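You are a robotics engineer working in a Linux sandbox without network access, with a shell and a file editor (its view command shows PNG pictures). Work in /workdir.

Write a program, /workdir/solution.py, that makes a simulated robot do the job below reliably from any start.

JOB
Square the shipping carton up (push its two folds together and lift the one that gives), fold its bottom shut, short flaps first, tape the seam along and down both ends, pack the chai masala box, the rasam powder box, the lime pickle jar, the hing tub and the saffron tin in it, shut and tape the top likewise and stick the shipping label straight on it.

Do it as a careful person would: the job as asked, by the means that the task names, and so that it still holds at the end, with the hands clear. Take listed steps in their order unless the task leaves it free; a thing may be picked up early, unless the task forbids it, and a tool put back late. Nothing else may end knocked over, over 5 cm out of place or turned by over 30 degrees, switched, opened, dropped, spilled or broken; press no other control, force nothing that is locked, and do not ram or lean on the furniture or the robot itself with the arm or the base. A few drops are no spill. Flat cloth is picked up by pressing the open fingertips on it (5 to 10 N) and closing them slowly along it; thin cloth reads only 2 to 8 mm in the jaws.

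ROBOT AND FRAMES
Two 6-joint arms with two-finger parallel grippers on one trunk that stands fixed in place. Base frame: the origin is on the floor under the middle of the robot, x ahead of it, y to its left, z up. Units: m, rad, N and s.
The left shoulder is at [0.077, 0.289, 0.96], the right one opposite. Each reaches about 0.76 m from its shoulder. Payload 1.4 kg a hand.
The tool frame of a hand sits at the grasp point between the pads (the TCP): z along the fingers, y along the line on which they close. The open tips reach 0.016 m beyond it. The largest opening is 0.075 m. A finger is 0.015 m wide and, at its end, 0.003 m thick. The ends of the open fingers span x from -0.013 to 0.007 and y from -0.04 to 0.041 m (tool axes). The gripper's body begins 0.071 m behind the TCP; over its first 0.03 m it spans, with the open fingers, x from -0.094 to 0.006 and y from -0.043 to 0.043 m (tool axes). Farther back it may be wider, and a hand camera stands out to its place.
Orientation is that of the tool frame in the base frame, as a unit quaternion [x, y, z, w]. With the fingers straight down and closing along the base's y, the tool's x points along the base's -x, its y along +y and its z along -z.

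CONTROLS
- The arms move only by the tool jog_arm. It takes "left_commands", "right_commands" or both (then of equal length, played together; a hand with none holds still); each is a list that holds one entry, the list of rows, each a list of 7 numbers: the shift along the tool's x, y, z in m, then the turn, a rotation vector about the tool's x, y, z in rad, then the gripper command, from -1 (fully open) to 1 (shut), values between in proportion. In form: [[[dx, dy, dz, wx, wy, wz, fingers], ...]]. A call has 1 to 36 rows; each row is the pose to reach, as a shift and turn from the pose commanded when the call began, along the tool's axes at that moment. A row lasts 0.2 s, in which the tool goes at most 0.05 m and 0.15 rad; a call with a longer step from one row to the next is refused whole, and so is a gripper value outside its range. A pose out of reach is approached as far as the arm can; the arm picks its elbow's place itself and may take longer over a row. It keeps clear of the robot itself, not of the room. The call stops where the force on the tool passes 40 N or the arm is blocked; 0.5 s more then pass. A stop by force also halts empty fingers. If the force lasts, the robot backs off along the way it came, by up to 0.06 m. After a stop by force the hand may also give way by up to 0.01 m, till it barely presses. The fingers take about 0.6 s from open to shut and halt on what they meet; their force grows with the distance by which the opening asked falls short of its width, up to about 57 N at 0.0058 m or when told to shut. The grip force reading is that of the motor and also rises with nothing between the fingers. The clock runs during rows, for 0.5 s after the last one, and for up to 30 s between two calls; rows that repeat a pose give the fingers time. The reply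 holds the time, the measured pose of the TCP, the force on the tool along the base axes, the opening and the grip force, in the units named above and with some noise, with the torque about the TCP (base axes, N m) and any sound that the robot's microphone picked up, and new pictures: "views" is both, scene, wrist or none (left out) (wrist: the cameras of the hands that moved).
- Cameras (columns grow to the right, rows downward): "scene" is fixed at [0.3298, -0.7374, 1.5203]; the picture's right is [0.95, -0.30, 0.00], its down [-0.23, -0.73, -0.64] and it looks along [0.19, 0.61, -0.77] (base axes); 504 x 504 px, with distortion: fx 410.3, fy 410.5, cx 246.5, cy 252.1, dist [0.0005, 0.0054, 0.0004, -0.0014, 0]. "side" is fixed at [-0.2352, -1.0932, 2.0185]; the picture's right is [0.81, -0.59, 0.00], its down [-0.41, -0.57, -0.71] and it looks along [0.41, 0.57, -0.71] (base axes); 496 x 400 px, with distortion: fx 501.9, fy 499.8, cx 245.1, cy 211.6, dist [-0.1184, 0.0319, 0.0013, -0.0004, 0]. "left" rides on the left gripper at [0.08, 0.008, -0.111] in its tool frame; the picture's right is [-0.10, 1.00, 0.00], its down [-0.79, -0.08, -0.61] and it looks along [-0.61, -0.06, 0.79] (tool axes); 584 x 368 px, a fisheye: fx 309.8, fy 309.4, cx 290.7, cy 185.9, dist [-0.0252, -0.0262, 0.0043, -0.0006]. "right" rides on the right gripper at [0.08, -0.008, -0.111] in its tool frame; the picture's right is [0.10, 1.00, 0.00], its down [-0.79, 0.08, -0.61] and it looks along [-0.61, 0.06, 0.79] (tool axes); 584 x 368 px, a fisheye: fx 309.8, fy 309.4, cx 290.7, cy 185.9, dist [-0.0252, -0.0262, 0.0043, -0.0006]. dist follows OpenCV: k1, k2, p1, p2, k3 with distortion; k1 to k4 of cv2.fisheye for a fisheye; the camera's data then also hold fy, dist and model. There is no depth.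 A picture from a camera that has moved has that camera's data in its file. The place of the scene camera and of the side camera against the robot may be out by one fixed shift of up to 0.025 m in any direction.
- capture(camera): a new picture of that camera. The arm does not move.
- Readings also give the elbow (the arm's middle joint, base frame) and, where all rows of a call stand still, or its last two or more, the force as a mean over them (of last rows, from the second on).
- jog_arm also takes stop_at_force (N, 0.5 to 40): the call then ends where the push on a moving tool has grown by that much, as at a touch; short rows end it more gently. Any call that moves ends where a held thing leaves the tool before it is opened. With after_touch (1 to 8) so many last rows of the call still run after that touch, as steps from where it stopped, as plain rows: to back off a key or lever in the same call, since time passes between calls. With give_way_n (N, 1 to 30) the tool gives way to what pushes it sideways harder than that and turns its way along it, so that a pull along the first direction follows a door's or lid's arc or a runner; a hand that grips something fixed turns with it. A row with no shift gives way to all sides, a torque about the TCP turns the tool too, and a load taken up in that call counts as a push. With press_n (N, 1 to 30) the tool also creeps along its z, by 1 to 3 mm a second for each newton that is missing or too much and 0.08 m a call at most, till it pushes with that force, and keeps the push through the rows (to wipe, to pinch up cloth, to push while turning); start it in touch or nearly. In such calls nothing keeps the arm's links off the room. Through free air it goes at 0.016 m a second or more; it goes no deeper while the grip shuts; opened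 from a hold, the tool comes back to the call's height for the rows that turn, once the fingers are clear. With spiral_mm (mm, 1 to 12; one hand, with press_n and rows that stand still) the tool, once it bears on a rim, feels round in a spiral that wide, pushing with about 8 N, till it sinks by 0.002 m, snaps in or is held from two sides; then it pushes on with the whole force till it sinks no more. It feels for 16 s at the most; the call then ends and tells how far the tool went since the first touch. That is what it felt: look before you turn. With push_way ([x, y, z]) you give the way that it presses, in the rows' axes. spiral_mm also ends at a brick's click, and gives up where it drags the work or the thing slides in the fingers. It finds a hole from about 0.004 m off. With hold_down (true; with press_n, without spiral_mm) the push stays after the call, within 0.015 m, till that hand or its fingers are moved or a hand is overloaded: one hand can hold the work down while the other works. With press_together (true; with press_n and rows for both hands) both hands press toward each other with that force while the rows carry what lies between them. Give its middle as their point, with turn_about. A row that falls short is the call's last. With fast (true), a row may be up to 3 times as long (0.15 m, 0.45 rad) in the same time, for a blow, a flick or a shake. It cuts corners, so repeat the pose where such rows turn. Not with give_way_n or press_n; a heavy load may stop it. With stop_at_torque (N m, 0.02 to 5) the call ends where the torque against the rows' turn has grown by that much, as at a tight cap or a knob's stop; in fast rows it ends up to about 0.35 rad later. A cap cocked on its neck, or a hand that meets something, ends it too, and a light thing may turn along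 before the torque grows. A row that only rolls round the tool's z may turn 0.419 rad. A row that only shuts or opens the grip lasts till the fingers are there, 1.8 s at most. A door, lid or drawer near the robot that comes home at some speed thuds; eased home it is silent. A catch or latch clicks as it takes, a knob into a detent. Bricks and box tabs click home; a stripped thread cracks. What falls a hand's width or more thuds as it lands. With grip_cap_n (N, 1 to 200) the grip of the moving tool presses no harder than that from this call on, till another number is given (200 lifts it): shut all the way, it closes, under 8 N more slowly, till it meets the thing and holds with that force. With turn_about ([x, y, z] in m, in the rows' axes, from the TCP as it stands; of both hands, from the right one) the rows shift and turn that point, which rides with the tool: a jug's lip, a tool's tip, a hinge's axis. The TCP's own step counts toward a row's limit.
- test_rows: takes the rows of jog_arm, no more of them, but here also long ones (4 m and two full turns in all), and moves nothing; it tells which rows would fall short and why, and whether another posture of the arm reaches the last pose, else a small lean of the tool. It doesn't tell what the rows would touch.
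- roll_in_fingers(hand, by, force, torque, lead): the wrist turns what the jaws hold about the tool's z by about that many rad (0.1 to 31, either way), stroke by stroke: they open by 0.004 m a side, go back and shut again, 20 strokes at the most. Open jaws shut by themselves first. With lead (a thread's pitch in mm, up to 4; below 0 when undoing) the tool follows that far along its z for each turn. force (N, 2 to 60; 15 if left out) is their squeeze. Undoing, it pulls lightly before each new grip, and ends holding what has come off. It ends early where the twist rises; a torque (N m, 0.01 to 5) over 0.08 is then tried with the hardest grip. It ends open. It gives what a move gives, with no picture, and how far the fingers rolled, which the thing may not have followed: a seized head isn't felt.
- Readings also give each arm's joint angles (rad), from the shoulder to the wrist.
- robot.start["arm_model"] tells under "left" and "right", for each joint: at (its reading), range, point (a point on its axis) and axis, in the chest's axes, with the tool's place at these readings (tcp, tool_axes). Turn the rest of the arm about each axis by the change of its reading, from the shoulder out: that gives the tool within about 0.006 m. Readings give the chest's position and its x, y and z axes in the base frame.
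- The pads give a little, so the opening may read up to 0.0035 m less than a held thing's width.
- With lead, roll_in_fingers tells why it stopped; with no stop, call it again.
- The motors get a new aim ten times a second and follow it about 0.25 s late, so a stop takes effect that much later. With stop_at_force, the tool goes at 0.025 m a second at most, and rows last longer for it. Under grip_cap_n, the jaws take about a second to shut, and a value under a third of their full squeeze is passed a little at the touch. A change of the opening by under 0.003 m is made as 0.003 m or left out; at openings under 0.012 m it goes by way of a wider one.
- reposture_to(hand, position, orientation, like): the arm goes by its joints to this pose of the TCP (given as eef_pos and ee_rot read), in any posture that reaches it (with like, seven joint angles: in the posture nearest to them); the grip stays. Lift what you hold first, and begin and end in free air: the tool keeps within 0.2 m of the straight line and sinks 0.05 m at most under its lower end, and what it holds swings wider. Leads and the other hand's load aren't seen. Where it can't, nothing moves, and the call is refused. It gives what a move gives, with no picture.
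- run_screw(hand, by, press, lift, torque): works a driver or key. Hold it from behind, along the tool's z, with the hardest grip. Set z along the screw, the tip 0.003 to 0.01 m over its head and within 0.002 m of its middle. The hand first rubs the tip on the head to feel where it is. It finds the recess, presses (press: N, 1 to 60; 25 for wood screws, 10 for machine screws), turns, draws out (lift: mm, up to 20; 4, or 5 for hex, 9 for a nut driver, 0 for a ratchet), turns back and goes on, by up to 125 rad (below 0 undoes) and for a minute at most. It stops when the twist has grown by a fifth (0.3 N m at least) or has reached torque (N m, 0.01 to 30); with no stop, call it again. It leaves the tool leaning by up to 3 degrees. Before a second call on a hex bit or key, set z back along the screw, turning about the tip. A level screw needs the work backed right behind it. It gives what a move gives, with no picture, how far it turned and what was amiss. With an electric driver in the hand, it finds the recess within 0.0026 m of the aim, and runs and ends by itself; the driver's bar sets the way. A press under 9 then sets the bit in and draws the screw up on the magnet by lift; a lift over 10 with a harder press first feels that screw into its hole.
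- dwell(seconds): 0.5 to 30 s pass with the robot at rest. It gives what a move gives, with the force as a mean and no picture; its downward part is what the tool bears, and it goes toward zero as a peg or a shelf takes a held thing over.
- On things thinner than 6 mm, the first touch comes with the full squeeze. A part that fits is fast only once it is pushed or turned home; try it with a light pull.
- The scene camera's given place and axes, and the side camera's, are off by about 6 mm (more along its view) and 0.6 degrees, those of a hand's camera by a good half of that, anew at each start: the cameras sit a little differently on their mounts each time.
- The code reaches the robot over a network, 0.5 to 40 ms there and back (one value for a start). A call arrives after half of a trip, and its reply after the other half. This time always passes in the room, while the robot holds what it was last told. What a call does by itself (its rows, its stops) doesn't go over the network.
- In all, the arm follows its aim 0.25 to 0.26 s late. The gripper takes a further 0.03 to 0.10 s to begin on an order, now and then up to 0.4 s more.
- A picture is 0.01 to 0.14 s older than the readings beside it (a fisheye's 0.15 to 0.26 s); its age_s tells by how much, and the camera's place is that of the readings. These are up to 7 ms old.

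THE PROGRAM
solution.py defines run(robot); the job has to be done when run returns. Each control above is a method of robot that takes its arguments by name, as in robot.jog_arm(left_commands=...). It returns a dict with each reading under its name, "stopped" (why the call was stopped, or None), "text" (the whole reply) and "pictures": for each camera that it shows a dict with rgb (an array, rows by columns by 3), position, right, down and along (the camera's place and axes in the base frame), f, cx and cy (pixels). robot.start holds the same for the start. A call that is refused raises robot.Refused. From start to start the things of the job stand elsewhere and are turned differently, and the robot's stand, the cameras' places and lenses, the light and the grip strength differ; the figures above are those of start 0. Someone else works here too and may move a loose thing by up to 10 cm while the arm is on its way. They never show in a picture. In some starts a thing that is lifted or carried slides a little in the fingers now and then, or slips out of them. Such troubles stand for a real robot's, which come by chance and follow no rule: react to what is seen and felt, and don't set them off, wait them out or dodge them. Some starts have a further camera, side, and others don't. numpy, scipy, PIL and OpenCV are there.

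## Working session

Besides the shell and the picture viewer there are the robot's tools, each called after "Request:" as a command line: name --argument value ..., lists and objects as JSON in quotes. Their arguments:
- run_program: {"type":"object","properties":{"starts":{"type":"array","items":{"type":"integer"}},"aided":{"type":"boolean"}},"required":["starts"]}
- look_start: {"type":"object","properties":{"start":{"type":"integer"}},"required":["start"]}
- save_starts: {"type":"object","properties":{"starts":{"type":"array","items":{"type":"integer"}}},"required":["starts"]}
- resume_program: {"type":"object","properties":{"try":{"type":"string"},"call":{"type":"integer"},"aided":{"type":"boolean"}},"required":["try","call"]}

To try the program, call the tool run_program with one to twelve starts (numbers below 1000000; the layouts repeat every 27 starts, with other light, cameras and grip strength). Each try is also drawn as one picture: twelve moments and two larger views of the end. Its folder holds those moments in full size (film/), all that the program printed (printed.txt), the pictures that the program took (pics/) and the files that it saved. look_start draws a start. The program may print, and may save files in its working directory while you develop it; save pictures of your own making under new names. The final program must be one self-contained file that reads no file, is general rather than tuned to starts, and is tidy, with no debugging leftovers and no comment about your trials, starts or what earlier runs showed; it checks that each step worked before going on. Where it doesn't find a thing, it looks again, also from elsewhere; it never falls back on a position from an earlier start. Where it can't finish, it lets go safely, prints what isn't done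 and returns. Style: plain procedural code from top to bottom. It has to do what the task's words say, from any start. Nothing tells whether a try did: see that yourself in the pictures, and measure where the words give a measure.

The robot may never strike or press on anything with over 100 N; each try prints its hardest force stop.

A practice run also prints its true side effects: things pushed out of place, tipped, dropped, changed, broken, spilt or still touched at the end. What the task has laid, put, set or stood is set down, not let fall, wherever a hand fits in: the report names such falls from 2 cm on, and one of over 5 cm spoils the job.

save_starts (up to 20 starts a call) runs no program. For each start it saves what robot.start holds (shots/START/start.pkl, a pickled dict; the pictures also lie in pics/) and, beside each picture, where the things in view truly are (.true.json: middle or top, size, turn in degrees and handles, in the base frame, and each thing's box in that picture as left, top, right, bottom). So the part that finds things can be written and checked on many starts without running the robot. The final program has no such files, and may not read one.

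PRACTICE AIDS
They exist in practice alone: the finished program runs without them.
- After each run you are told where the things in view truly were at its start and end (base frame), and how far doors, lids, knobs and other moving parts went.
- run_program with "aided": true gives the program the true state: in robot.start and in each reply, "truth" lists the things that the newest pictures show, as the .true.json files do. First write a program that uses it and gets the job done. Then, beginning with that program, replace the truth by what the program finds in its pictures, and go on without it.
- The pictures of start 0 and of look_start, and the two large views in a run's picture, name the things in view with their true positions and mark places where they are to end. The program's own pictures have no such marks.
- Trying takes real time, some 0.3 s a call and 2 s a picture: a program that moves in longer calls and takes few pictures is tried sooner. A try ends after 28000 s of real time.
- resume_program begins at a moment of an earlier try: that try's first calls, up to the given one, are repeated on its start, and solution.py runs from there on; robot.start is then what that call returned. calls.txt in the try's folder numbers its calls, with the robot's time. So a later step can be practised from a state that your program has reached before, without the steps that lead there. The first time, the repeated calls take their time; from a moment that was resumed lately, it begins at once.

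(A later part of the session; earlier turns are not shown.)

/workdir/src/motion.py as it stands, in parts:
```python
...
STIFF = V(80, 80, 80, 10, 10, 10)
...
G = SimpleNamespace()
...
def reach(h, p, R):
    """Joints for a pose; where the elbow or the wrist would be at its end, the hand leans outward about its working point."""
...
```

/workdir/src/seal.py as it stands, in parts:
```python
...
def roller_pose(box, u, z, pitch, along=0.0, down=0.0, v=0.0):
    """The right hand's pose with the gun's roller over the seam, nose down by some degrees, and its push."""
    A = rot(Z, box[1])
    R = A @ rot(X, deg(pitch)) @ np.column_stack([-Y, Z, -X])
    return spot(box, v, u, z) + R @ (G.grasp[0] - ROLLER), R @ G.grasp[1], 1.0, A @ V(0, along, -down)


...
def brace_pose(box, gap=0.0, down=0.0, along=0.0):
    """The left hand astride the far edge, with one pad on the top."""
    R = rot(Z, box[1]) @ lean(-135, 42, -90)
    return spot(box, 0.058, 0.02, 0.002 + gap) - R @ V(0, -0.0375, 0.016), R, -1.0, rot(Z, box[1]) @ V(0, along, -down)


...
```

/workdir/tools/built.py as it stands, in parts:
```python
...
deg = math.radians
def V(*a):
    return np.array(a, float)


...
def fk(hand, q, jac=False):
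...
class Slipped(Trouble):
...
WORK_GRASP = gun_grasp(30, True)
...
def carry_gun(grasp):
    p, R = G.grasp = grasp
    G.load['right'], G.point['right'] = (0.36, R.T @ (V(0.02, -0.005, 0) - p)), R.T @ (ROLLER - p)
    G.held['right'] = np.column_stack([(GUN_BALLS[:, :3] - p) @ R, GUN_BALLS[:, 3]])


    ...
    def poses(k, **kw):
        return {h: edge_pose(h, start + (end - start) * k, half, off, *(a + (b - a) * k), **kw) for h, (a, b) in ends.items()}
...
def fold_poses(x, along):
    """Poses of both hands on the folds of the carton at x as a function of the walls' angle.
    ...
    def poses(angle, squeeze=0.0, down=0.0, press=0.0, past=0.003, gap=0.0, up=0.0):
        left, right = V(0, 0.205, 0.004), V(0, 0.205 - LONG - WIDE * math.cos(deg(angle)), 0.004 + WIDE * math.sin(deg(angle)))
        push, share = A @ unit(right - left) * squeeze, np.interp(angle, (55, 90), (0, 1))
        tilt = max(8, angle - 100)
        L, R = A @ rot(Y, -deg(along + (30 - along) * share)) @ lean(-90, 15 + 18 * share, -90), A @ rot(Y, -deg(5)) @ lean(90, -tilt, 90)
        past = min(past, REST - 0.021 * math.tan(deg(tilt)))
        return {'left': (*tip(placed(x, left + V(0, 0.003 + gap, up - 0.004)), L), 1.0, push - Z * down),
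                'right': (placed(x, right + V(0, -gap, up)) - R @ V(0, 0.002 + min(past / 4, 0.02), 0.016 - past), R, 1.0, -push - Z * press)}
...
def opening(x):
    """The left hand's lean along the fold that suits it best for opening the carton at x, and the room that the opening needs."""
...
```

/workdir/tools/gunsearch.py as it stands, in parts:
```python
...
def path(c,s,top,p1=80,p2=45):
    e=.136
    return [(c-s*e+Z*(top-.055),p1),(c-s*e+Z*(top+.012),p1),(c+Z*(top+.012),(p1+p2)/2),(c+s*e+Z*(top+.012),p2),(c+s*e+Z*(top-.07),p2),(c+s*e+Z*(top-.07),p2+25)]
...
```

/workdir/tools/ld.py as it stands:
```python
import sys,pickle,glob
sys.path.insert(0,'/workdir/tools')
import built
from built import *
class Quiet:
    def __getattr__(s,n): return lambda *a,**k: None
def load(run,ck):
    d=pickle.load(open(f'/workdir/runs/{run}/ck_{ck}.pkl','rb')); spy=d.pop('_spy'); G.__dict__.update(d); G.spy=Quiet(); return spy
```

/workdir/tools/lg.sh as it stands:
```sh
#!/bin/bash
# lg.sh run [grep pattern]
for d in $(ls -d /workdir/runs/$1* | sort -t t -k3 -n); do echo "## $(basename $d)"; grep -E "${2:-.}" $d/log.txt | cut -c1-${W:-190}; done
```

```bash
cd /workdir; cat src/handling.py src/pack.py src/job.py src/scene.py
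```

```text
from scene import *

# The gun's roller, and balls that cover the gun.
ROLLER = V(0.1415, -0.0505, 0)
GUN_BALLS = np.array([(x, -0.019, 0, 0.017) for x in (-0.14, -0.11, -0.08, -0.05, -0.02)] +
                     [(0.039 + 0.028 * math.cos(a), 0.008 + 0.028 * math.sin(a), z, 0.026) for a in np.arange(6) * math.pi / 3 for z in (-0.006, 0.006)] +
                     [(0.1415, -0.0505, z, 0.012) for z in (-0.018, 0, 0.018)] + [(0.105, -0.03, z, 0.018) for z in (-0.012, 0.012)])


def grip_for(width):
    return max(-1.0, 1 - width / 0.0375)


def grip_height(name, tilt):
    """How high above its foot one of the goods is held; the boxes by their very top, so that the hand's camera clears the carton's flaps."""
    return GOODS[name][2] - (0.003 if tilt <= 30 and not GOODS[name][3] else 0.012)


def good_pose(name, x, turn, tilt, back=0.0):
    """The left hand's pose for holding one of the goods, or backed off from there."""
    R = lean(turn, tilt)
    return placed(x, Z * grip_height(name, tilt)) + unit(Z - R[:, 2] / 2) * back, R


def grasps(name, x, tilts, narrow=False):
    """Ways to take one of the goods at x, the easiest first: (merit, heading, tilt, width)."""
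    a, b, _, is_round, _ = GOODS[name]
    ways = [(t, a) for t in range(-150, 91, 15)] if is_round else [(math.degrees(x[2]) + 90 * k, (b, a)[k % 2]) for k in range(0, 4, 2 if narrow else 1)]
    rated = [(merit('left', [good_pose(name, x, turn, tilt, back) for back in (0, 0.028, 0.055)], ('table',), (name,), min(0.075, width + 0.022))
              - 0.008 * (width > b) - 1e-4 * i - 2e-5 * abs((turn - heading('left', x) + 180) % 360 - 180), turn, tilt, width) for turn, width in ways for i, tilt in enumerate(tilts)]
    return sorted((e for e in rated if e[0] > 0), reverse=True)


def good_balls(name, x, turn, tilt):
    """Balls, in the tool's frame, that cover one of the goods once it is taken at x."""
    a, b, high, _, _ = GOODS[name]
    (p, R), r = good_pose(name, x, turn, tilt), min(b, high) / 2
    return np.array([(*((placed(x, V(along, 0, z)) - p) @ R), b / 2) for along in ((b - a) / 2, (a - b) / 2) for z in (r, high - r)])


def pick(name, choose):
    """Takes one of the goods by the grasp that choose(place) gives; returns that grasp, or None where it gives none."""
    confirmed = False
    for _ in range(6):
        x = G.at[name]
        grasp = choose(x)
        if grasp is None:
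            return None
        _, turn, tilt, width = grasp
        travel({'left': good_pose(name, x, turn, tilt, 0.055)}, grip=grip_for(width + 0.024))
        settle('left')
        seen = fit_good([snap(n) for n in ('left', *G.watchers)], name, x, [x[2]])
        if seen is not None and np.linalg.norm((seen - x) * (1, 1, 0.05)) < 0.018:
            twist = 0.0 if GOODS[name][3] else (seen[2] - x[2]) * 0.6
            x, turn = V(*seen[:2], x[2] + twist), turn + math.degrees(twist)
            note(name, x)
            G.spy.thing(name)  # dev
        elif not confirmed:
            confirmed = np.linalg.norm((find(name) - x)[:2]) < 0.008
            continue
        confirmed = False
        go({'left': [good_pose(name, x, turn, tilt, back) for back in (0.045, 0)]}, step=0.012)
        settle('left')
        if lag('left')[2] < 0.008:
            fingers('left', 1.0, grip_cap_n=25)
            go({'left': [(aim('left')[0] + Z * 0.02, aim('left')[1])]}, step=0.012)
            log('   gripped', name, G.r['left_width'], width)  # dev
            if abs(G.r['left_width'] - width + 0.001) < 0.005:
                del G.blocks[name]
                G.held['left'], G.load['left'] = good_balls(name, x, turn, tilt), (0.1, np.zeros(3))
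                G.carried = (name, x[2] - deg(turn), tilt, width)
                return G.carried
            go({'left': [good_pose(name, x, turn, tilt)]}, step=0.012)
        fingers('left', grip_for(width + 0.024), grip_cap_n=200)
        go({'left': [good_pose(name, x, turn, tilt, 0.06)]}, step=0.02)
        find(name)
    raise Trouble(f'the {name} could not be picked up')


def put(way, out):
    """Carries what the left hand holds along a way that ends where it is to stand, lets go and leaves by another.

    Where something stops it short of that, it is lifted and lowered again a little to one side."""
    name, twist, _, width = G.carried
    p, R = way[-1]
    back = unit(R[:, 0] * (1, 1, 0))
    travel({'left': way[0]})
    settle('left')
    go({'left': way[:-1]}, step=0.015)
    for shift in (0 * Z, 0.008 * back, 0.008 * (back + R[:, 1]), 0.008 * (back - R[:, 1]), -0.006 * back):
        go({'left': [(p + shift + Z * up, R) for up in (0.04, 0.012)]}, step=0.012)
        if lag('left')[2] < 0.008:
            settle('left')
        go({'left': [(p + shift - Z * 0.003, R)] * 2}, step=0.006)
        log('   put', name, G.r['left_width'], (lag('left') * 1000).round())  # dev
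        if lag('left')[2] < 0.013:
            break
        G.bias['left'] = np.zeros(6)
    if lag('left')[2] > 0.035:
        go({'left': way[-2::-1]}, step=0.02)
        raise Trouble(f'the {name} does not go down to its place')
    kept, p = G.r['left_width'] > width - 0.008, p + shift
    unload('left')
    G.carried = None
    fingers('left', grip_for(width + 0.012), grip_cap_n=200)
    go({'left': [(p + Z * 0.025, R)] + out}, step=0.02)
    note(name, V(*p[:2], math.atan2(-R[0, 1], R[1, 1]) + twist))
    return kept


def bring(name, choose, ways):
    """Takes one of the goods and puts it down by ways(), anew if it slips; returns whether there was a grasp for that."""
    for _ in range(4):
        if not pick(name, choose):
            return False
        try:
            if put(*ways()):
                return True
        except Slipped:
            G.carried = None
            p, R = aim('left')
            go({'left': [(p + Z * 0.03, R, 0.0)]}, grip_cap_n=200)
        find(name)
    raise Trouble(f'the {name} keeps slipping')


def in_the_way(place, high, margin):
    """Whether a thing at some place would be near the room that the work on the carton needs."""
    return gaps(G.needed[:, :3], G.needed[:, 3], [block((*place[:2], TABLE + high / 2), 0, (0.05, 0.05, high))]).min(initial=1) < margin


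def free_places(name):
    """Places on the left of the table, clear of the work, where one of the goods could stand; the roomiest first."""
    P = ground(G.table[0] + 0.045, 0.64, 0.1, min(G.table[1] - 0.045, 0.36), TABLE + 0.03, 0.02).reshape(-1, 3)
    gap = gaps(P, 0.03, [b for n, b in G.blocks.items() if n not in ('table', name)])
    order = np.argsort(0.05 * np.linalg.norm(P[:, :2] - (0.45, 0.26), axis=1) - np.minimum(gap, 0.06))
    return [P[i, :2] for i in order if gap[i] > 0.015 and not in_the_way(P[i], GOODS[name][2], 0.016)]


def park(name, tilts=()):
    """Sets one of the goods aside, where it can later be taken with one of some tilts. Returns whether there was a way."""
    def choose(x):
        for grasp in grasps(name, x, (20, 10, 30, 0, 40, 50, 56, 61, 66))[:6]:
            for place in free_places(name)[:25]:
                for turn in heading('left', place) + V(0, -30, 30, -60, 60, -90, 90):
                    G.aside = (V(*place, x[2] + deg(turn - grasp[1])), turn)
                    poses = [good_pose(name, G.aside[0], turn, grasp[2], back) for back in (0, 0.055)]
                    if merit('left', poses, ('table',), (name,), grasp[3] + 0.02) > 0.01 and (not tilts or grasps(name, G.aside[0], tilts, True)):
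                        return grasp
        return None
    return bring(name, choose, lambda: way_down(*G.aside))


def way_down(x, turn):
    """The left hand's ways for standing what it holds on the table, and for leaving it."""
    name, _, tilt, _ = G.carried
    p, R = good_pose(name, x, turn, tilt)
    return [(p + Z * 0.04, R), (p, R)], [good_pose(name, x, turn, tilt, 0.06)]


def set_aside():
    if G.carried:
        place = free_places(G.carried[0])[0]
        put(*way_down(V(*place, 0), heading('left', place)))


def gun_grasp(tilt, flipped):
    """The right hand's pose on the handle in the gun's frame; flipped, its camera is toward the nose."""
    return V(-0.052, -0.019, -0.003), rot(Y, -deg(tilt)) @ DOWN @ rot(Z, math.pi * flipped)


WORK_GRASP = gun_grasp(30, True)


def on_gun(x, grasp, up=0.0):
    return placed(x, grasp[0] + Z * (0.029 + up)), rot(Z, x[2]) @ grasp[1]


def gun_ease(x, grasp):
    return merit('right', [on_gun(x, grasp, up) for up in (0, 0.07)], ('table',), ('gun', 'handle', 'carton'), 0.05)


def carry_gun(grasp):
    p, R = G.grasp = grasp
    G.load['right'], G.point['right'] = (0.36, R.T @ (V(0.02, -0.005, 0) - p)), R.T @ (ROLLER - p)
    G.held['right'] = np.column_stack([(GUN_BALLS[:, :3] - p) @ R, GUN_BALLS[:, 3]])


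def take_gun(choose):
    """Takes the gun by the grasp that choose(place) gives; returns whether it gave one."""
    for _ in range(6):
        x = G.at['gun']
        grasp = choose(x)
        if grasp is None:
            return False
        travel({'right': on_gun(x, grasp, 0.07)}, grip=-0.4)
        settle('right')
        seen, pure, full = match([snap(n) for n in ('right', *G.watchers)], gun_shape, x, (0.006, 0.006, 0.06), 0.03)
        log('   gun at hover', (seen - x).round(3), pure, full)  # dev
        if pure < 0.8 or full < 0.4 or np.linalg.norm((seen - x) * (1, 1, 0.1)) > 0.025:
            find('gun')
            continue
        note('gun', seen)
        G.spy.thing('gun')  # dev
        go({'right': [on_gun(seen, grasp, up) for up in (0.05, 0)]}, step=0.015)
        settle('right')
        if lag('right')[2] < 0.008:
            fingers('right', 1.0)
            log('   gripped gun', G.r['right_width'], G.r['right_grasp_force'])  # dev
            if abs(G.r['right_width'] - 0.0215) < 0.004:
                del G.blocks['gun'], G.blocks['handle']
                carry_gun(grasp)
                go({'right': [on_gun(seen, grasp, 0.03)] * 2}, step=0.01)
                return True
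            fingers('right', -0.4)
        go({'right': [on_gun(seen, grasp, 0.07)]})
        find('gun')
    raise Trouble('the tape gun could not be picked up')


def lay_gun(x):
    travel({'right': on_gun(x, G.grasp, 0.03)}, pace=0.08)
    settle('right')
    go({'right': [on_gun(x, G.grasp, 0.004)]}, step=0.01)
    unload('right')
    go({'right': [on_gun(x, G.grasp)] * 2})
    fingers('right', -0.4)
    go({'right': [on_gun(x, G.grasp, 0.07)]})
    note('gun', x)
    G.spy.thing('gun')  # dev


def with_gun(work):
    """Does some work with the gun, and anew when the gun slips out of the hand."""
    for _ in range(4):
        try:
            return work()
        except Slipped:
            p, R = aim('right')
            go({'right': [(p, R, -0.4, 0 * Z), (p + Z * 0.05, R)]})
            find('gun')
    raise Trouble('the tape gun keeps slipping')


def move_gun(goal):
    """Lays the gun elsewhere; returns where it was."""
    def choose(x):
        places.append(x)
        ways = [gun_grasp(tilt, flipped) for flipped in (False, True) for tilt in (15, 25, 5, 35, 45)]
        return max(ways, key=lambda g: min(gun_ease(x, g), gun_ease(goal, g)))
    places = []
    with_gun(lambda: take_gun(choose) and lay_gun(goal))
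    return places[0]


def fetch_gun():
    """Takes the gun as it is held for taping."""
    for _ in range(3):
        if take_gun(lambda x: WORK_GRASP if gun_ease(x, WORK_GRASP) > 0 else None):
            return
        move_gun(G.rack)
    raise Trouble('the tape gun lies out of reach')
from seal import *

# Places in the carton, in the order they are filled: across, along it by the hand's tilt, and the goods that go there.
FAR_END, MIDDLE = {45: -0.091, 41: -0.089, 49: -0.092}, {30: -0.031, 26: -0.028, 34: -0.033, 38: -0.035}
NEAR_END = {18: 0.075, 13: 0.08, 8: 0.08, 24: 0.068, 30: 0.06}
SMALL, BOXES = ('saffron tin', 'hing tub'), ('chai masala box', 'rasam powder box')
SLOTS = [(0.029, FAR_END, SMALL), (-0.031, FAR_END, SMALL), (-0.002, MIDDLE, ('lime pickle jar',)), (0.022, NEAR_END, BOXES), (-0.032, NEAR_END, BOXES)]


def way_in(name, v, u, turn, tilt):
    """The left hand's way down into the open carton with one of the goods, as steep as its reach allows."""
    box = (G.box.c, G.box.psi)
    p = spot(box, v, u, TABLE + 0.013 + grip_height(name, tilt) - box[0][2])
    middle = rot(Z, box[1]) @ V(-0.6 * v, np.clip(u - 0.02 * (abs(u) < 0.05), -0.07, 0.06) - u, 0)

    def steep(p):
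        return p, lean(turn, next((t for t in range(tilt, 76, 2) if solve('left', p, lean(turn, t))[1] > 0.2), 76))
    return [steep(p + middle + Z * 0.2), steep(p + middle + Z * 0.11), (p + middle * 0.7 + Z * 0.05, lean(turn, tilt)), (p, lean(turn, tilt))]


def pack_one(name, v, tilts):
    """Puts one of the goods at a place in the carton; returns whether it could be taken for that."""
    def ease(turn, tilt, width):
        return merit('left', way_in(name, v, tilts[tilt], turn, tilt)[1:], (), ('table', name), width + 0.012)

    def choose(x):
        ways = {}
        for grasp in grasps(name, x, tilts, True):
            ways.setdefault(grasp[2], grasp)
        turns = math.degrees(G.box.psi) - 90 + V(0, 5, -5, 10, -10, 15, -15, 20)
        best = max(((min(ease(turn, g[2], g[3]), g[0] + 0.005), turn, g) for g in ways.values() for turn in turns), key=lambda e: e[0], default=None)
        if best: log('   slot', name, round(best[0], 3), round(best[1]), np.round(best[2], 3))  # dev
        G.turn_in = best and best[1]
        return best and best[2]

    def ways():
        way = way_in(name, v, tilts[G.carried[2]], G.turn_in, G.carried[2])
        return way, way[-2::-1]
    return bring(name, choose, ways)


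def pack():
    """Packs the goods, the far end of the carton first."""
    left, G.needed = list(GOODS), np.zeros((0, 4))
    for v, tilts, kinds in SLOTS:
        recheck(left)
        names, moved = [name for name in kinds if name in left], []
        while not (done := next((name for name in names if pack_one(name, v, tilts)), None)):
            others = sorted(set(left) - set(names), key=lambda name: np.linalg.norm((G.at[name] - G.at[names[0]])[:2]))
            moved.append(next((name for name in names + others if name not in moved and park(name, tilts if name in names else ())), None))
            if moved[-1] is None:
                raise Trouble(f'the {names[0]} cannot be reached')
        left.remove(done)
        see_box('right')
    for name in GOODS:
        del G.blocks[name]


def laying_pose(way, u, z, tilt=72, grip=1.0):
    """The left hand's pose with the label's free end over the far long flap; way is (turn against the label, tilt, roll) of its pinch."""
    return tip(spot((G.box.c, G.box.psi), 0.042, u, z), lean(math.degrees(G.box.psi) - 90 + way[0], tilt, way[2]), grip)


def take_label():
    """Pinches the label's free end and draws it off the feeder; returns the way it is held."""
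    for _ in range(4):
        x = G.at['label']

        def at(way, back, up, grip=1.0):
            return tip(placed(x, V(-0.037 - back, 0, 0.075 + up)), lean(math.degrees(x[2]) + way[0], *way[1:]), grip)

        def ease(way):
            poses = [at(way, 0, 0), at(way, 0.05, 0), at(way, 0.09, 0.09), laying_pose(way, 0.02, 0.085, 76), laying_pose(way, 0.14, 0.04)]
            return min(0.012, merit('left', poses, ('feeder', 'label'), (), 0.024)) - 3e-4 * abs(way[0]) - 2e-4 * abs(way[1] - 78)
        way = max(((twist, tilt, roll) for twist in (0, -10, 10, -20, 20, -30) for tilt in (78, 84, 70) for roll in (90, -90)), key=ease)
        travel({'left': at(way, 0.05, 0.004)}, grip=0.35)
        settle('left')
        seen = find_label([snap(n) for n in ('left', *G.watchers)], (x[0] - 0.02, x[0] + 0.02, x[1] - 0.02, x[1] + 0.02))
        if seen is not None and np.linalg.norm((seen - x)[:2]) < 0.02:
            go({'left': [at(way, 0, 0, 0.35)]}, step=0.008)
            settle('left')
            fingers('left', 1.0)
            log('   pinch label', way, G.r['left_width'], G.r['left_grasp_force'])  # dev
            if pinched('left'):
                go({'left': [at(way, 0.02, 0.012)]}, step=0.005)
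                go({'left': [at(way, 0.06, 0.04), at(way, 0.09, 0.09)]}, step=0.01)
                del G.blocks['label']
                return way
            go({'left': [at(way, 0, 0, 0.35), at(way, 0.05, 0.004, 0.35)]}, step=0.012)
        find('label')
    raise Trouble('the label could not be taken')


def check_label():
    """Looks whether the label lies straight on the carton."""
    box = see_box(*HANDS)

    def shape(x):
        return {'white / card tape': [spot(box, x[0], x[1], 0.003) + cuboid(-0.038, 0.038, -0.057, 0.057, 0, 0) @ rot(Z, box[1] + x[2]).T]}
    x, pure, full = match(G.cams, shape, (0.042, 0, 0), (0.01, 0.01, 0.08))
    log('   label seen', (x[:2] * 1000).round(), round(math.degrees(x[2]), 1), pure, full)  # dev
    G.spy.label()  # dev
    if pure < 0.7 or full < 0.35 or abs(x[2]) > deg(12):
        raise Trouble('the label does not lie straight on the carton')


def stick_label():
    """Lays the label lengthwise on the far long flap and dabs it down."""
    box = see_box(*HANDS)
    find('label')
    way = take_label()

    def at(*a, **kw):
        return laying_pose(way, *a, **kw)

    def dab(u, z, down=0.0, v=0.042):
        return (*tip(spot(box, v, u, z), rot(Z, box[1]) @ lean(-10, 25, -80)), 1.0, -Z * down)
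    G.held['left'] = np.array([(0, 0.05 * np.sign(way[2]), 0.09, 0.04)])
    travel({'left': at(0.05, 0.1, 76)})
    unload('left')
    go({'left': [at(0.02, 0.085, 76)]}, step=0.015)
    settle('left')
    go({'left': [at(0.02, 0.055, 76), at(0.028, 0.04, 76), at(0.035, 0.022, 74), at(0.037, 0.01)]}, step=0.008)
    travel({'right': dab(-0.04, 0.05)}, grip=1.0)
    settle('right')
    go({'right': [dab(-0.04, 0.002), dab(-0.04, 0.002, 8), dab(-0.04, 0.002, 8)]}, step=0.008)
    go({'left': [at(0.037, 0.012, grip=0.75)] * 3 + [at(0.055, 0.014, grip=0.75), at(0.08, 0.018, grip=0.75)]}, step=0.005)
    go({'left': [at(0.14, 0.04, grip=0.75)]}, step=0.015)
    go({'right': [dab(-0.04, 0.002, 3), dab(-0.04, 0.02)]})
    travel({'left': LOOKOUT['left']}, grip=-1.0)
    for u in (-0.015, 0.015, 0.042):
        go({'right': [dab(u, 0.02), dab(u, 0.002), dab(u, 0.002, 7), dab(u, 0.002, 7), dab(u, 0.002, 2), dab(u, 0.02)]}, step=0.012)
    go({'right': [dab(0.042, 0.06)]})
    check_label()
from pack import *


def work_zone(work):
    """The room that the standing carton and the left hand need round a place."""
    c = V(*work, TABLE + 2 * RIM)
    poses = [clamp_pose('left', V(work[0] + dx, work[1], TABLE + z), 0.0, turn, 0.03) for dx, z, turn in ((-0.026, 0.1, 0), (0.035, 0.087, 85))]
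    poses += [end_pose((c, deg(turn)), 0, 0.03) for turn in (0, 25, 48)]
    return room_for(poses, np.array([spot((c, deg(turn)), v, u, -0.07) for turn in (-5, 10, 25, 40, 52) for v in np.linspace(-0.085, 0.085, 5) for u in np.linspace(-0.12, 0.12, 7)]))


def choose_places():
    """Where the carton is opened, where its bottom is shut and where it is packed, clear of the label feeder, and where the gun waits."""
    def clear(zone, enough):
        return min(enough, gaps(zone[:, :3], zone[:, 3], [G.blocks['feeder'], G.blocks['label']]).min())

    def rack_ease(x):
        return min(gun_ease(x, WORK_GRASP), gun_ease(x, gun_grasp(15, False)), x[1] - G.table[2] - 0.08, G.bench[1] - 0.335 - x[1])
    benches = [V(max(x, G.table[0] + 0.115), y) for y in np.arange(-0.22, -0.321, -0.02) for x in (0.47, 0.445, 0.42)]
    G.bench = max(benches, key=lambda place: clear(opening(V(*place, 0))[1], 0.018))
    works = [V(max(x, G.table[0] + 0.105), y) for y in np.arange(-0.14, -0.181, -0.01) for x in (0.44, 0.425, 0.41)]
    G.work = max(works, key=lambda place: clear(work_zone(place), 0.005))
    nearer = [V(max(x, G.table[0] + 0.105), y) for y in np.arange(-0.115, -0.176, -0.01) for x in (0.428, 0.412)]
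    G.packing = max(nearer, key=lambda place: clear(work_zone(place), 0.008))
    log('   clear', clear(opening(V(*G.bench, 0))[1], 1), clear(work_zone(G.work), 1))  # dev
    G.rack = max((V(x, y, deg(turn)) for y in (-0.61, -0.63, -0.59, -0.65, -0.67) for x in (0.46, 0.43) for turn in (30, 25)), key=rack_ease)
    log('   places', G.bench, G.work, G.packing, G.rack, np.round(G.table, 3))  # dev


def prepare():
    """Calibrates, looks round, and clears the gun and the goods out of the way."""
    G.flat = calibrate()
    G.blocks['carton'] = block((*G.flat[:2], TABLE + 0.007), G.flat[2], (0.272, 0.41, 0.014))
    survey()
    choose_places()
    G.home = move_gun(G.rack)
    clear_away(np.vstack([work_zone(G.work), work_zone(G.packing)]))


def shut_bottom():
    crease_short()
    fold_short()
    fold_far()
    fold_near()


def shut_top():
    see_box(*HANDS)
    fold_short()
    fold_far()
    fold_near()


def tidy():
    if G.home is not None:
        move_gun(G.home)
    travel(LOOKOUT, grip=-1.0)


STEPS = [('clearing the table', prepare), ('squaring the carton up', square_up), ('standing it up', stand_up), ('folding its bottom shut', shut_bottom),
         ('taping the bottom', seal), ('turning it over', flip), ('packing', pack), ('folding its top shut', shut_top),
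         ('taping the top', seal), ('sticking the label on', stick_label), ('putting the tape gun back', tidy)]


def let_go():
    """Ends all pushing, sets down what the hands carry, puts the gun back and draws the hands clear."""
    def leave(h):
        p, R = aim(h)
        grip = G.grip[h] if G.load[h] else min(G.grip[h], 0.0)
        go({h: [(p, R, grip, 0 * Z), (p, R), (p + Z * 0.04 - R[:, 2] * 0.02, R)]}, step=0.012)
    for step in (lambda: leave('right'), lambda: leave('left'), lambda: G.load['right'] and lay_gun(G.rack), set_aside, tidy):
        try:
            step()
        except Exception as trouble:
            print(f'While letting go: {trouble}.')


def run(robot):
    begin(robot)
    for i, (name, step) in enumerate(STEPS):
        try:
            step()
        except Exception as trouble:
            print(f'Stopped while {name}: {trouble}. Not done: {", ".join(name for name, _ in STEPS[i:])}.')
            let_go()
            return
    print('The carton is packed, taped and labelled.')
from carton import *

# Poses (place, heading, tilt, roll) from which the hands look over the table, and shifts of them for a second and third look.
OVERVIEW = {'left': [(0.43, 0.1, 0.97, -60, 10, -100), (0.27, 0.11, 0.97, -50, 20, -50), (0.48, 0.25, 0.95, -50, 10, 10)],
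            'right': [(0.48, -0.53, 1.0, -50, 40, -100), (0.22, -0.64, 0.97, -20, 20, -10), (0.46, -0.27, 1.04, -40, 30, 10)]}
ELSEWHERE = (V(0, 0, 0), V(0.04, -0.03, 0.01), V(0.02, 0.04, -0.02))


def note(name, x):
    """Records where a thing stands on the table, also as an obstacle."""
    G.at[name] = x
    if name in GOODS:
        a, b, high, is_round, _ = GOODS[name]
        G.blocks[name] = block(placed(x, Z * high / 2), x[2], (a - 0.004 * is_round, b - 0.004 * is_round, high))
    elif name == 'gun':
        G.blocks['gun'] = block(placed(x, V(0.07, 0, 0.029)), x[2], (0.17, 0.125, 0.058))
        G.blocks['handle'] = block(placed(x, V(-0.085, -0.019, 0.023)), x[2], (0.14, 0.022, 0.046))
    elif name == 'label':
        G.blocks['feeder'] = block(placed(x, V(0.026, 0, 0.0375)), x[2], (0.12, 0.118, 0.075))
        G.blocks['label'] = block(placed(x, Z * 0.073), x[2], (0.114, 0.076, 0.004))
    elif name == 'leaflet':
        A = rot(Z, x[2]) @ rot(Y, -math.atan2(0.265, 0.193))
        G.blocks['leaflet'] = (placed(x, V(0, 0, 0)) + A @ V(0.164, 0, -0.03), A, V(0.164, 0.22, 0.035))


def overview(hands, attempt):
    cams = []
    for i in range(3):
        travel({h: (V(*OVERVIEW[h][i][:3]) + ELSEWHERE[attempt], lean(*OVERVIEW[h][i][3:])) for h in hands}, grip=-1.0, hold=2)
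        cams += [snap(h) for h in hands]
    return cams + [snap(name) for name in G.watchers]


def spot_thing(cams, name):
    return find_gun(cams) if name == 'gun' else find_label(cams) if name == 'label' else find_good(cams, name)


def find(name, first=0):
    """Looks the table over for a thing, and again from elsewhere."""
    for attempt in range(first, len(ELSEWHERE)):
        x = spot_thing(overview(['right' if name == 'gun' else 'left'], attempt), name)
        if x is not None:
            note(name, x)
            return x
    raise Trouble(f'the {name} is not to be seen')


def recheck(names):
    """Looks anew for those of some goods that the last look showed to be gone from their places."""
    for name in names:
        parts = good_shape(name)(G.at[name])
        said = np.concatenate([[0]] + [crop[mask > 0] / w[2] ** 2 for w in windows(G.cams, parts, 0.0) for crop, mask in outlines(w, parts)])
        if said.sum() < -20:
            log('   gone', name, said.sum(), np.abs(said).sum())  # dev
            find(name)


def furnish(front, left, right):
    G.table = (front, left, right)
    G.blocks['wall'] = block((0.5, left + 0.11, 1), 0, (2, 0.1, 2))
    G.blocks['table'] = block(((front + 1) / 2, (left + right) / 2, TABLE - 0.04), 0, (1 - front, left - right, 0.08))


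def survey():
    """Finds the table's edges and everything on it."""
    G.blocks.update(wall=block((0.5, 0.46, 1), 0, (2, 0.1, 2)), stand=block((0, 0, 0.68), 0, (0.32, 0.9, 0.41)), mast=block((-0.02, 0, 1.2), 0, (0.1, 0.1, 0.7)))
    cams = overview(HANDS, 0)
    furnish(find_edge(cams, 0, 0.22, 0.40, (-0.72, 0.32)), find_edge(cams, 1, 0.52, 0.3, (0.36, 0.8)), find_edge(cams, 1, -0.95, -0.65, (0.36, 0.8)))
    note('leaflet', find_leaflet(cams))
    for name in ('gun', *GOODS, 'label'):
        x = spot_thing(cams, name)
        note(name, find(name, 1) if x is None else x)
        G.spy.thing(name)  # dev
```

```bash
cd /workdir; python3 tools/build.py >/dev/null; cat > /tmp/l.py <<'E'
import sys; sys.path.insert(0,'/workdir/tools')
from ld import *
def L(h,e):
    q=reach(h,e[0],e[1]); p,R,J,_=fk(h,q,True); push=e[3]
    wrench=np.r_[push,np.cross(R@G.point[h],push)]
    if G.load[h]:
        F=Z*G.load[h][0]*9.81; wrench+=np.r_[F,np.cross(R@G.load[h][1],F)]
    give=J.T@wrench/STIFF
    lin=J[:3]@give
    return f"lin {np.linalg.norm(lin):.3f} true {np.linalg.norm(fk(h,q+give)[0]-p):.3f} joints {give.round(2)}"
for run in ('101_start3','101_start0'):
    load(run,1)
    x=V(0.448,-0.296,0); poses=fold_poses(x,opening(x)[0])
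    for f in (14,29,31,35):
        s=poses(0,f,6); print(run,f,'L',L('left',s['left']),'R',L('right',s['right']))
load('101_start0',4); carry_gun(WORK_GRASP)
box=(V(0.434,-0.137,G.box.c[2]),deg(47))
for u,pitch in ((-0.103,74),(-0.03,68),(0.04,57),(0.116,42)):
    print(u,L('right',roller_pose(box,u,0.014,pitch,1,9)), '| none', L('right',roller_pose(box,u,0.014,pitch,0,0)))
for s,pitch in ((-1,84),(1,40)):
    print('wall',s,L('right',roller_pose(box,s*0.134,-0.03,pitch,-s*8)))
print('tack',L('right',roller_pose((box[0],0),-0.1,0.014,85,2,10)))
G.point['left']=V(0,-0.0375,0.016)
for s in (-1,0,1): print('brace',L('left',brace_pose(box,0,18,s*2.8)))
E
python3 /tmp/l.py; diff bak/src_100/seal.py src/seal.py; diff bak/src_100/motion.py src/motion.py; tools/lg.sh 100_start 'gun top|laid|crack|blocked'
```

```text
101_start3 14 L lin 0.080 true 0.080 joints [ 0.07  0.01 -0.02 -0.2  -0.16  0.05] R lin 0.085 true 0.084 joints [ 0.07  0.02  0.03  0.15 -0.23  0.06]
101_start3 29 L lin 0.191 true 0.190 joints [ 0.14 -0.01 -0.06 -0.45 -0.35  0.12] R lin 0.176 true 0.168 joints [ 0.14  0.03  0.06  0.3  -0.47  0.13]
101_start3 31 L lin 0.206 true 0.204 joints [ 0.15 -0.02 -0.06 -0.48 -0.37  0.13] R lin 0.188 true 0.179 joints [ 0.15  0.03  0.06  0.32 -0.5   0.14]
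101_start3 35 L lin 0.236 true 0.233 joints [ 0.17 -0.02 -0.07 -0.54 -0.43  0.14] R lin 0.212 true 0.200 joints [ 0.17  0.04  0.07  0.37 -0.57  0.15]
101_start0 14 L lin 0.080 true 0.079 joints [ 0.06  0.01 -0.02 -0.21 -0.15  0.05] R lin 0.085 true 0.084 joints [ 0.07  0.02  0.03  0.14 -0.23  0.06]
101_start0 29 L lin 0.190 true 0.189 joints [ 0.13 -0.01 -0.06 -0.46 -0.34  0.12] R lin 0.176 true 0.169 joints [ 0.14  0.03  0.05  0.29 -0.48  0.13]
101_start0 31 L lin 0.205 true 0.203 joints [ 0.14 -0.02 -0.07 -0.49 -0.37  0.13] R lin 0.188 true 0.180 joints [ 0.15  0.03  0.06  0.31 -0.51  0.14]
101_start0 35 L lin 0.235 true 0.232 joints [ 0.16 -0.03 -0.08 -0.56 -0.42  0.14] R lin 0.212 true 0.201 joints [ 0.17  0.04  0.07  0.35 -0.57  0.15]
-0.103 lin 0.052 true 0.051 joints [ 0.    0.03  0.03  0.12 -0.01  0.03] | none lin 0.031 true 0.031 joints [ 0.   -0.02 -0.02 -0.07 -0.   -0.01]
-0.03 lin 0.054 true 0.053 joints [ 0.    0.03  0.03  0.13 -0.03  0.05] | none lin 0.032 true 0.032 joints [ 0.   -0.02 -0.02 -0.07  0.01 -0.02]
0.04 lin 0.045 true 0.044 joints [ 0.    0.02  0.03  0.09 -0.06  0.08] | none lin 0.027 true 0.028 joints [ 0.   -0.02 -0.02 -0.06  0.02 -0.02]
0.116 lin 0.031 true 0.031 joints [ 0.    0.02  0.02  0.   -0.1   0.11] | none lin 0.018 true 0.018 joints [ 0.   -0.01 -0.01 -0.03  0.04 -0.03]
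wall -1 lin 0.073 true 0.072 joints [ 0.04 -0.02  0.01  0.16 -0.19  0.16]
wall 1 lin 0.059 true 0.057 joints [-0.04 -0.01  0.01  0.1   0.2  -0.16]
tack lin 0.047 true 0.046 joints [ 0.01  0.03  0.03  0.1  -0.05  0.03]
brace lin 0.111 true 0.109 joints [-0.    0.11  0.06  0.07  0.26 -0.04]
brace lin 0.118 true 0.115 joints [ 0.    0.11  0.07  0.12  0.25 -0.05]
brace lin 0.125 true 0.121 joints [ 0.    0.11  0.08  0.16  0.24 -0.07]
92a93,117
> def sight_gun(box):
>     """Holds the gun over the carton and measures how it sits in the hand."""
>     travel({'right': roller_pose(box, -0.02, 0.04, 68)}, pace=0.08)
>     travel({'left': LOOKOUT['left']}, grip=1.0, hold=2)
>     settle('right')
>     cams = [dict(cam, arms=cam['arms'][:18]) for cam in map(snap, ('left', *G.watchers))]
>     p, R = pose('right')
>     A = R @ G.grasp[1].T
> 
>     def gun(x):
>         return p + A @ (x[:3] - G.grasp[0]), A @ turned(V(x[3], x[4], 0))
> 
>     def shape(x):
>         at, B = gun(x)
>         return {kind: [at + lump @ B.T] for kind, lump in (('tape red / drab paper', ROLL), ('red / drab paper tape', HUB), ('red / drab paper', HANDLE))}
>     x, pure, full = match(cams, shape, np.zeros(5), (0.005, 0.005, 0.005, 0.02, 0.04), 0.03)
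>     G.spy.gun('before sight')  # dev
>     log('   sighted', (x[:3] * 1000).round(), np.degrees(x[3:]).round(1), pure, full)  # dev
>     if pure > 0.85 and full > 0.3:
>         at, B = gun(x - V(0.003, -0.002, 0, 0, 0))
>         carry_gun((B.T @ (p - at), B.T @ R))
>     G.spy.gun('sighted')  # dev
>     go({'right': [roller_pose(box, -0.1, 0.06, 70), roller_pose(box, -0.17, 0.05, 76)]}, step=0.025)
> 
> 
126c151,153
<     """Takes the tape over the right edge, along the seam and over the left edge; returns whether it came off the roll all the way."""
---
>     """Takes the tape over the right edge, along the seam and over the left edge.
> 
>     Returns how much higher than expected the roller ran, or None if the tape did not come off the roll all the way."""
131,132c158,159
<     go({'right': [at(-0.098, 0.033, 75), at(-0.094, 0.014, 74), at(-0.094, 0.014, 74, 0, 5), at(-0.094, 0.014, 74, 0, 9)]}, step=0.008)
<     trim = 0.0
---
>     go({'right': [at(-0.106, 0.033, 75), at(-0.103, 0.014, 74), at(-0.103, 0.014, 74, 0, 5), at(-0.103, 0.014, 74, 0, 9)]}, step=0.008)
>     trim = rise = 0.0
135,139c162,167
<         trim = np.clip(trim + 0.7 * (side - roller_at(box)[0]), -0.012, 0.012)
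<         if roller_at(box)[2] < 0.002 or not rips({'right': [at(u, 0.014, pitch, 1, 9, trim=trim)]}):
<             return False
<     go({'right': [at(0.116, 0.014, 42, 0, 4, trim=trim), at(0.118, 0.022, 40), at(0.147, 0.022, 40)]}, step=0.008)
<     return True
---
>         v, _, z = roller_at(box)
>         trim, rise = np.clip(trim + 0.7 * (side - v), -0.012, 0.012), np.clip(z - 0.016, -0.004, 0.012)
>         if z < 0.002 or not rips({'right': [at(u, 0.014 + rise, pitch, 1, 9, trim=trim)]}):
>             return None
>     go({'right': [at(0.116, 0.014 + rise, 42, 0, 4, trim=trim), at(0.118, 0.022 + rise, 40), at(0.147, 0.022 + rise, 40)]}, step=0.008)
>     return rise
147a176
>     sight_gun(box)
153,154c182,184
<     side = roll_wall(box, -1, -LEG, -0.012, 84, 0.0)
<     laid = side is not None and roll_top(box, 1.3 * side) and roll_wall(box, 1, -0.012, -LEG, 40, 1.3 * side) is not None
---
>     side = roll_wall(box, -1, -LEG, -0.008, 84, 0.0)
>     rise = None if side is None else roll_top(box, 1.3 * side)
>     laid = rise is not None and roll_wall(box, 1, rise - 0.008, rise - LEG, 40, 1.3 * side) is not None
201,202c231,232
<     box = see_box(*HANDS)
<     for across, high in ((-0.012, 0.089), (-0.01, 0.096), (-0.016, 0.092)):
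---
>     box, G.work = see_box(*HANDS), G.packing
>     for across, high in ((-0.026, 0.1), (-0.03, 0.097), (-0.022, 0.102)):
208,210c238,240
<         together([over(-0.012, 0.14, 0, 0, 10)] + [over(-0.012, 0.175, turn, 0, 10) for turn in (0, 0, 0, 0, 0, 0, 45, 45, 85, 85, 85)], step=0.008)
<         together([over(-0.012, 0.135, 85, 0, 10), over(0.008, 0.118, 85, 0, 10), over(0.02, 0.097, 85, 0, 10)], step=0.008)
<         together([over(0.02, 0.097, 85, 0, 5), over(0.02, 0.097, 85), over(0.02, 0.11, 85, 0.03)], step=0.008)
---
>         together([over(-0.024, 0.14, 0, 0, 10)] + [over(-0.02, 0.175, turn, 0, 10) for turn in (0, 0, 0, 0, 0, 0, 45, 45, 85, 85, 85)], step=0.008)
>         together([over(-0.02, 0.14, 85, 0, 10), over(0.01, 0.12, 85, 0, 10), over(0.035, 0.087, 85, 0, 10)], step=0.008)
>         together([over(0.035, 0.087, 85, 0, 5), over(0.035, 0.087, 85), over(0.035, 0.1, 85, 0.03)], step=0.008)
212c242
<         box = see_box(*HANDS)
---
>         box = see_box(*HANDS, free=HANDS)
214a245
>             straighten()
141c141,143
<     """How far the joints' aims must lead to overcome friction, to bear the load and to push with the fingertips."""
---
>     """How far the joints' aims must lead to overcome friction, to bear the load and to push with the fingertips.
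> 
>     The robot takes too long a lead for a blocked arm, so it is capped."""
149c151,153
<     return torque / STIFF + (SLACK + SLACK_BY_LOAD * borne) * way - V(0, 0.001, 0.001, 0.002, 0, 0) - V(0, 0.003, 0, 0, 0.01, 0) * own
---
>     give = torque / STIFF
>     give *= 0.115 / max(0.115, np.linalg.norm(J[:3] @ give))
>     return give + (SLACK + SLACK_BY_LOAD * borne) * way - V(0, 0.001, 0.001, 0.002, 0, 0) - V(0, 0.003, 0, 0, 0.01, 0) * own
215a220
>                 G.adrift.add(h)
266,269d270
< 
< 
< def dwell(t):
<     G.r = G.robot.dwell(seconds=t)
## 100_start0
[90 141s]    crack 29 0.397 0.002 0.042
[216 386s]      gun top true-model vuz [-4.  1. -2.] tilt 89 90 roller [ -1. -92.  15.]
[217 389s]      gun top true-model vuz [-4.  1. -2.] tilt 89 91 roller [  3. -32.  15.]
[218 392s]      gun top true-model vuz [-5.  0. -3.] tilt 89 91 roller [ 2. 40. 16.]
[235 419s]    laid True ++++-----+++++++++++++++++++++++++++--- +---+++++++++++++++++++++
[285 494s]      gun top true-model vuz [10.  1. -2.] tilt 94 90 roller [-16. -92.  16.]
[293 506s]    laid False ++++++++++++++++++++++++++++++++++++--- +++++++++++++++++++++++++
[327 561s]      gun top true-model vuz [-1.  2.  0.] tilt 89 90 roller [ -2. -91.  14.]
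[328 564s]      gun top true-model vuz [-1.  1.  0.] tilt 89 90 roller [  1. -30.  13.]
[329 568s]      gun top true-model vuz [-2.  1. -2.] tilt 90 91 roller [ 2. 45. 15.]
[344 593s]    laid True ++++++++++++++++++++++++++++++++++++++- +++++++++++++++++++++++++
## 100_start1
[119 189s]    crack 29 0.4 -0.001 0.043
[258 456s]      gun top true-model vuz [-7.  4. -1.] tilt 88 90 roller [ 14. -92.  15.]
[259 459s]      gun top true-model vuz [-10.   1.  -2.] tilt 88 90 roller [ 15. -31.  15.]
[260 462s]      gun top true-model vuz [-10.   1.  -3.] tilt 88 91 roller [18. 39. 16.]
[275 487s]    laid True -+++   +++++++++++++++++++++++++++++++- +  ++++++++++++++++++++++
[335 609s]    >> stopped in row 3 (left hand): the arm was blocked; the commanded pose is now the measured one [0.6, -2.2, 2.4] [-0.3, 0.0, 0.6]
[336 614s]    >> stopped in row 17 (left hand): the arm was blocked; the commanded pose is now the measured one [-0.2, 0.4, 0.1] [0.2, -0.4, -0.8]
## 100_start2
[119 171s]    crack 29 0.402 0.003 0.042
[245 412s]      gun top true-model vuz [  2.   1. -10.] tilt 92 91 roller [  4. -98.  24.]
[246 415s]      gun top true-model vuz [  2.  -2. -10.] tilt 92 92 roller [  4. -38.  24.]
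[247 419s]      gun top true-model vuz [  1.  -2. -11.] tilt 93 92 roller [ 3. 36. 25.]
[263 444s]    laid True -+     +++++++++++++++++++++++----++++-    ++++++++++++++++++--++
[300 501s]      gun top true-model vuz [-4.  1. -6.] tilt 90 91 roller [  3. -95.  20.]
[301 503s]      gun top true-model vuz [-4. -1. -7.] tilt 90 91 roller [  1. -37.  20.]
[302 507s]      gun top true-model vuz [-4. -0. -9.] tilt 90 91 roller [ 2. 34. 22.]
[308 518s]    >> stopped in row 2 (left hand): the arm was blocked (hand on something outside); the commanded pose is now the measured one [1.6, 0.3, 1.7] [-1.1, 0.5, -2.4]
[309 520s]    >> stopped in row 5 (left hand): the arm was blocked (hand on something outside); the commanded pose is now the measured one [-0.2, -0.3, 1.1] [0.1, 0.9, -1.7]
[310 522s]    >> heard: rip | stopped in row 6 (left hand): the arm was blocked (hand on something outside); the commanded pose is now the measured [1.3, 0.2, 3.0] [-0.1, 0.1, -1.8]
[311 524s]    >> stopped in row 5 (left hand): the arm was blocked (hand on something outside); the commanded pose is now the measured one [0.4, 0.6, 2.4] [0.0, -1.0, -1.3]
[312 526s]    >> stopped in row 7 (left hand): the arm was blocked (hand on something outside); the commanded pose is now the measured one [1.0, 0.9, 3.0] [-0.1, 0.6, -2.7]
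[319 538s]    laid True -+++   ++++++++++++++++++++++++---++++- +  +++++++++++++++++++-++
## 100_start3
[120 176s]    crack 29 0.396 0.002 0.039
[247 422s]      gun top true-model vuz [ 2.  2. -2.] tilt 92 90 roller [  1. -91.  16.]
[248 425s]      gun top true-model vuz [ 2.  1. -2.] tilt 92 90 roller [  2. -30.  16.]
[249 428s]      gun top true-model vuz [ 1.  0. -4.] tilt 92 90 roller [ 1. 42. 17.]
[265 454s]    laid True -++++   ++++++++++++++++++++++++++++++- ++ ++++++++++++++++++++++
## 100_start5
[136 198s]    crack 29 0.395 0.003 0.041
[260 441s]      gun top true-model vuz [-2.  0. -3.] tilt 91 91 roller [  1. -95.  17.]
[261 444s]      gun top true-model vuz [-0. -2. -3.] tilt 91 91 roller [  2. -33.  17.]
[262 447s]      gun top true-model vuz [-1. -2. -4.] tilt 91 91 roller [ 2. 39. 18.]
[277 472s]    laid True        +++++++++++++++++++++++++++++++-    ++++++++++++++++++++++
## 100_start7
[87 136s]    crack 29 0.403 0.007 0.041
[206 366s]    >> stopped in row 2 (right hand): the arm was blocked (hand on something outside); the commanded pose is now the measured one [-1.0, 0.0, 2.3] [-0.8, 1.9, 3.7]
## 100_start9
[103 157s]    crack 29 0.402 0.003 0.039
[229 404s]      gun top true-model vuz [-1.  4. -2.] tilt 90 90 roller [  1. -92.  15.]
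[230 407s]      gun top true-model vuz [-2.  2. -2.] tilt 90 90 roller [  1. -31.  15.]
[231 411s]      gun top true-model vuz [-1.  2. -4.] tilt 91 91 roller [ 1. 41. 17.]
[246 435s]    laid True ++++++++++++++++++++++++++++++++++++++- +++++++++++++++++++++++++
[483 849s]      gun top true-model vuz [-2.  3. -3.] tilt 90 90 roller [  0. -92.  15.]
[484 852s]      gun top true-model vuz [-3.  1. -3.] tilt 90 90 roller [  1. -30.  15.]
[485 855s]      gun top true-model vuz [-3.  0. -4.] tilt 90 91 roller [ 3. 41. 16.]
[499 879s]    laid True +++++++-+++++++++++++++++++++++++++++++ +++++++++++++++++++++++++
## 100_start12
[116 172s]    crack 29 0.403 0.006 0.037
[243 422s]      gun top true-model vuz [-1. -0. -4.] tilt 91 91 roller [  3. -95.  18.]
[244 425s]      gun top true-model vuz [-3. -3. -5.] tilt 91 91 roller [  2. -33.  18.]
[245 428s]      gun top true-model vuz [-4. -4. -5.] tilt 91 91 roller [-0. 40. 18.]
[261 454s]    laid True        +++++++++++++++++++++++++++++++-    ++++++++++++++++++++++
[496 854s]      gun top true-model vuz [-1. -1. -3.] tilt 91 91 roller [  2. -94.  16.]
[497 857s]      gun top true-model vuz [-2. -3. -4.] tilt 90 90 roller [  0. -31.  16.]
[498 860s]      gun top true-model vuz [-4. -5. -5.] tilt 90 90 roller [ 1. 39. 17.]
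[515 888s]    laid True        ++++++++++++++++++++++++++++++++    ++++++++++++++++++++++
```

```bash
cd /workdir; grep -l "held thing left" runs/09[3-9]*/log.txt runs/10*/log.txt | while read f; do echo "## $f"; grep -v "! eased" $f | grep -B2 -A7 "held thing left" | grep -v "^--" | awk 'BEGIN{p=1}{print}' | cut -c1-170 | grep -A7 -B2 -E "held thing" | grep -v -E "pinch 0|^--" | head -0; grep -n -B1 -A3 "held thing left" $f | grep -v "! eased" | cut -c1-120 | grep -E "held|gripped|thud|found|TROUBLE|== " ; done 2>/dev/null | head -120
```

```text
## runs/098_start37/log.txt
43-[102 166s] == 2 standing it up
44:[105 174s]    >> stopped in row 6 (right hand): the held thing left the tool; the commanded pose is now the measured 
47-[112 188s] == ckpt 3 call 112 15:42:35 cpu 9
## runs/100_start0/log.txt
58-[103 164s] == 2 standing it up
59:[106 172s]    >> stopped in row 6 (right hand): the held thing left the tool; the commanded pose is now the measured 
62-[113 186s] == ckpt 3 call 113 16:43:52 cpu 9
## runs/100_start1/log.txt
72-[132 213s] == 2 standing it up
73:[135 221s]    >> stopped in row 6 (right hand): the held thing left the tool; the commanded pose is now the measured 
76-[142 236s] == ckpt 3 call 142 16:45:17 cpu 10
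## runs/100_start2/log.txt
64-[132 195s] == 2 standing it up
65:[135 202s]    >> stopped in row 6 (right hand): the held thing left the tool; the commanded pose is now the measured 
68-[142 217s] == ckpt 3 call 142 16:45:00 cpu 9
## runs/100_start5/log.txt
29-[52 83s]    gripped rasam powder box 0.0332 0.034
30:[53 86s]    >> stopped in row 6 (left hand): the held thing left the tool; the commanded pose is now the measured one
31-[62 98s]    found rasam powder box [0.3524 0.1529 1.691 ] 0.96 0.87
32-[67 101s]    found rasam powder box [0.3545 0.1558 1.7172] 0.93 0.72
## runs/100_start7/log.txt
60-[100 160s] == 2 standing it up
61:[103 167s]    >> stopped in row 6 (right hand): the held thing left the tool; the commanded pose is now the measured 
64-[110 182s] == ckpt 3 call 110 16:43:35 cpu 9
116:[187 338s]    >> heard: thud | stopped in row 2 (right hand): the held thing left the tool; the commanded pose is no
117-[197 352s]    found gun [ 0.6581 -0.489   1.3746] 0.97 0.84
## runs/101_start0/log.txt
67-[179 272s] == 2 standing it up
68:[182 280s]    >> stopped in row 6 (right hand): the held thing left the tool; the commanded pose is now the measured 
71-[191 297s] == ckpt 3 call 191 17:45:53 cpu 14
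## runs/101_start1/log.txt
67:[185 287s]    >> stopped in row 6 (right hand): the held thing left the tool; the commanded pose is now the measured 
70-[193 303s] == ckpt 3 call 193 17:45:58 cpu 14
236-[649 1098s]    gripped gun 0.0218 50.6
237:[650 1100s]    >> stopped in row 5 (right hand): the held thing left the tool; the commanded pose is now the measure
238:[651 1101s]    >> stopped (right hand): the held thing left the tool; the commanded pose is now the measured one [0.
239-[663 1122s]    found gun [ 0.4411 -0.6686  0.627 ] 0.98 0.87
## runs/101_start3/log.txt
54:[135 208s]    >> stopped in row 6 (right hand): the held thing left the tool; the commanded pose is now the measured 
56-[138 219s]    >> heard: thud, thud, thud
```

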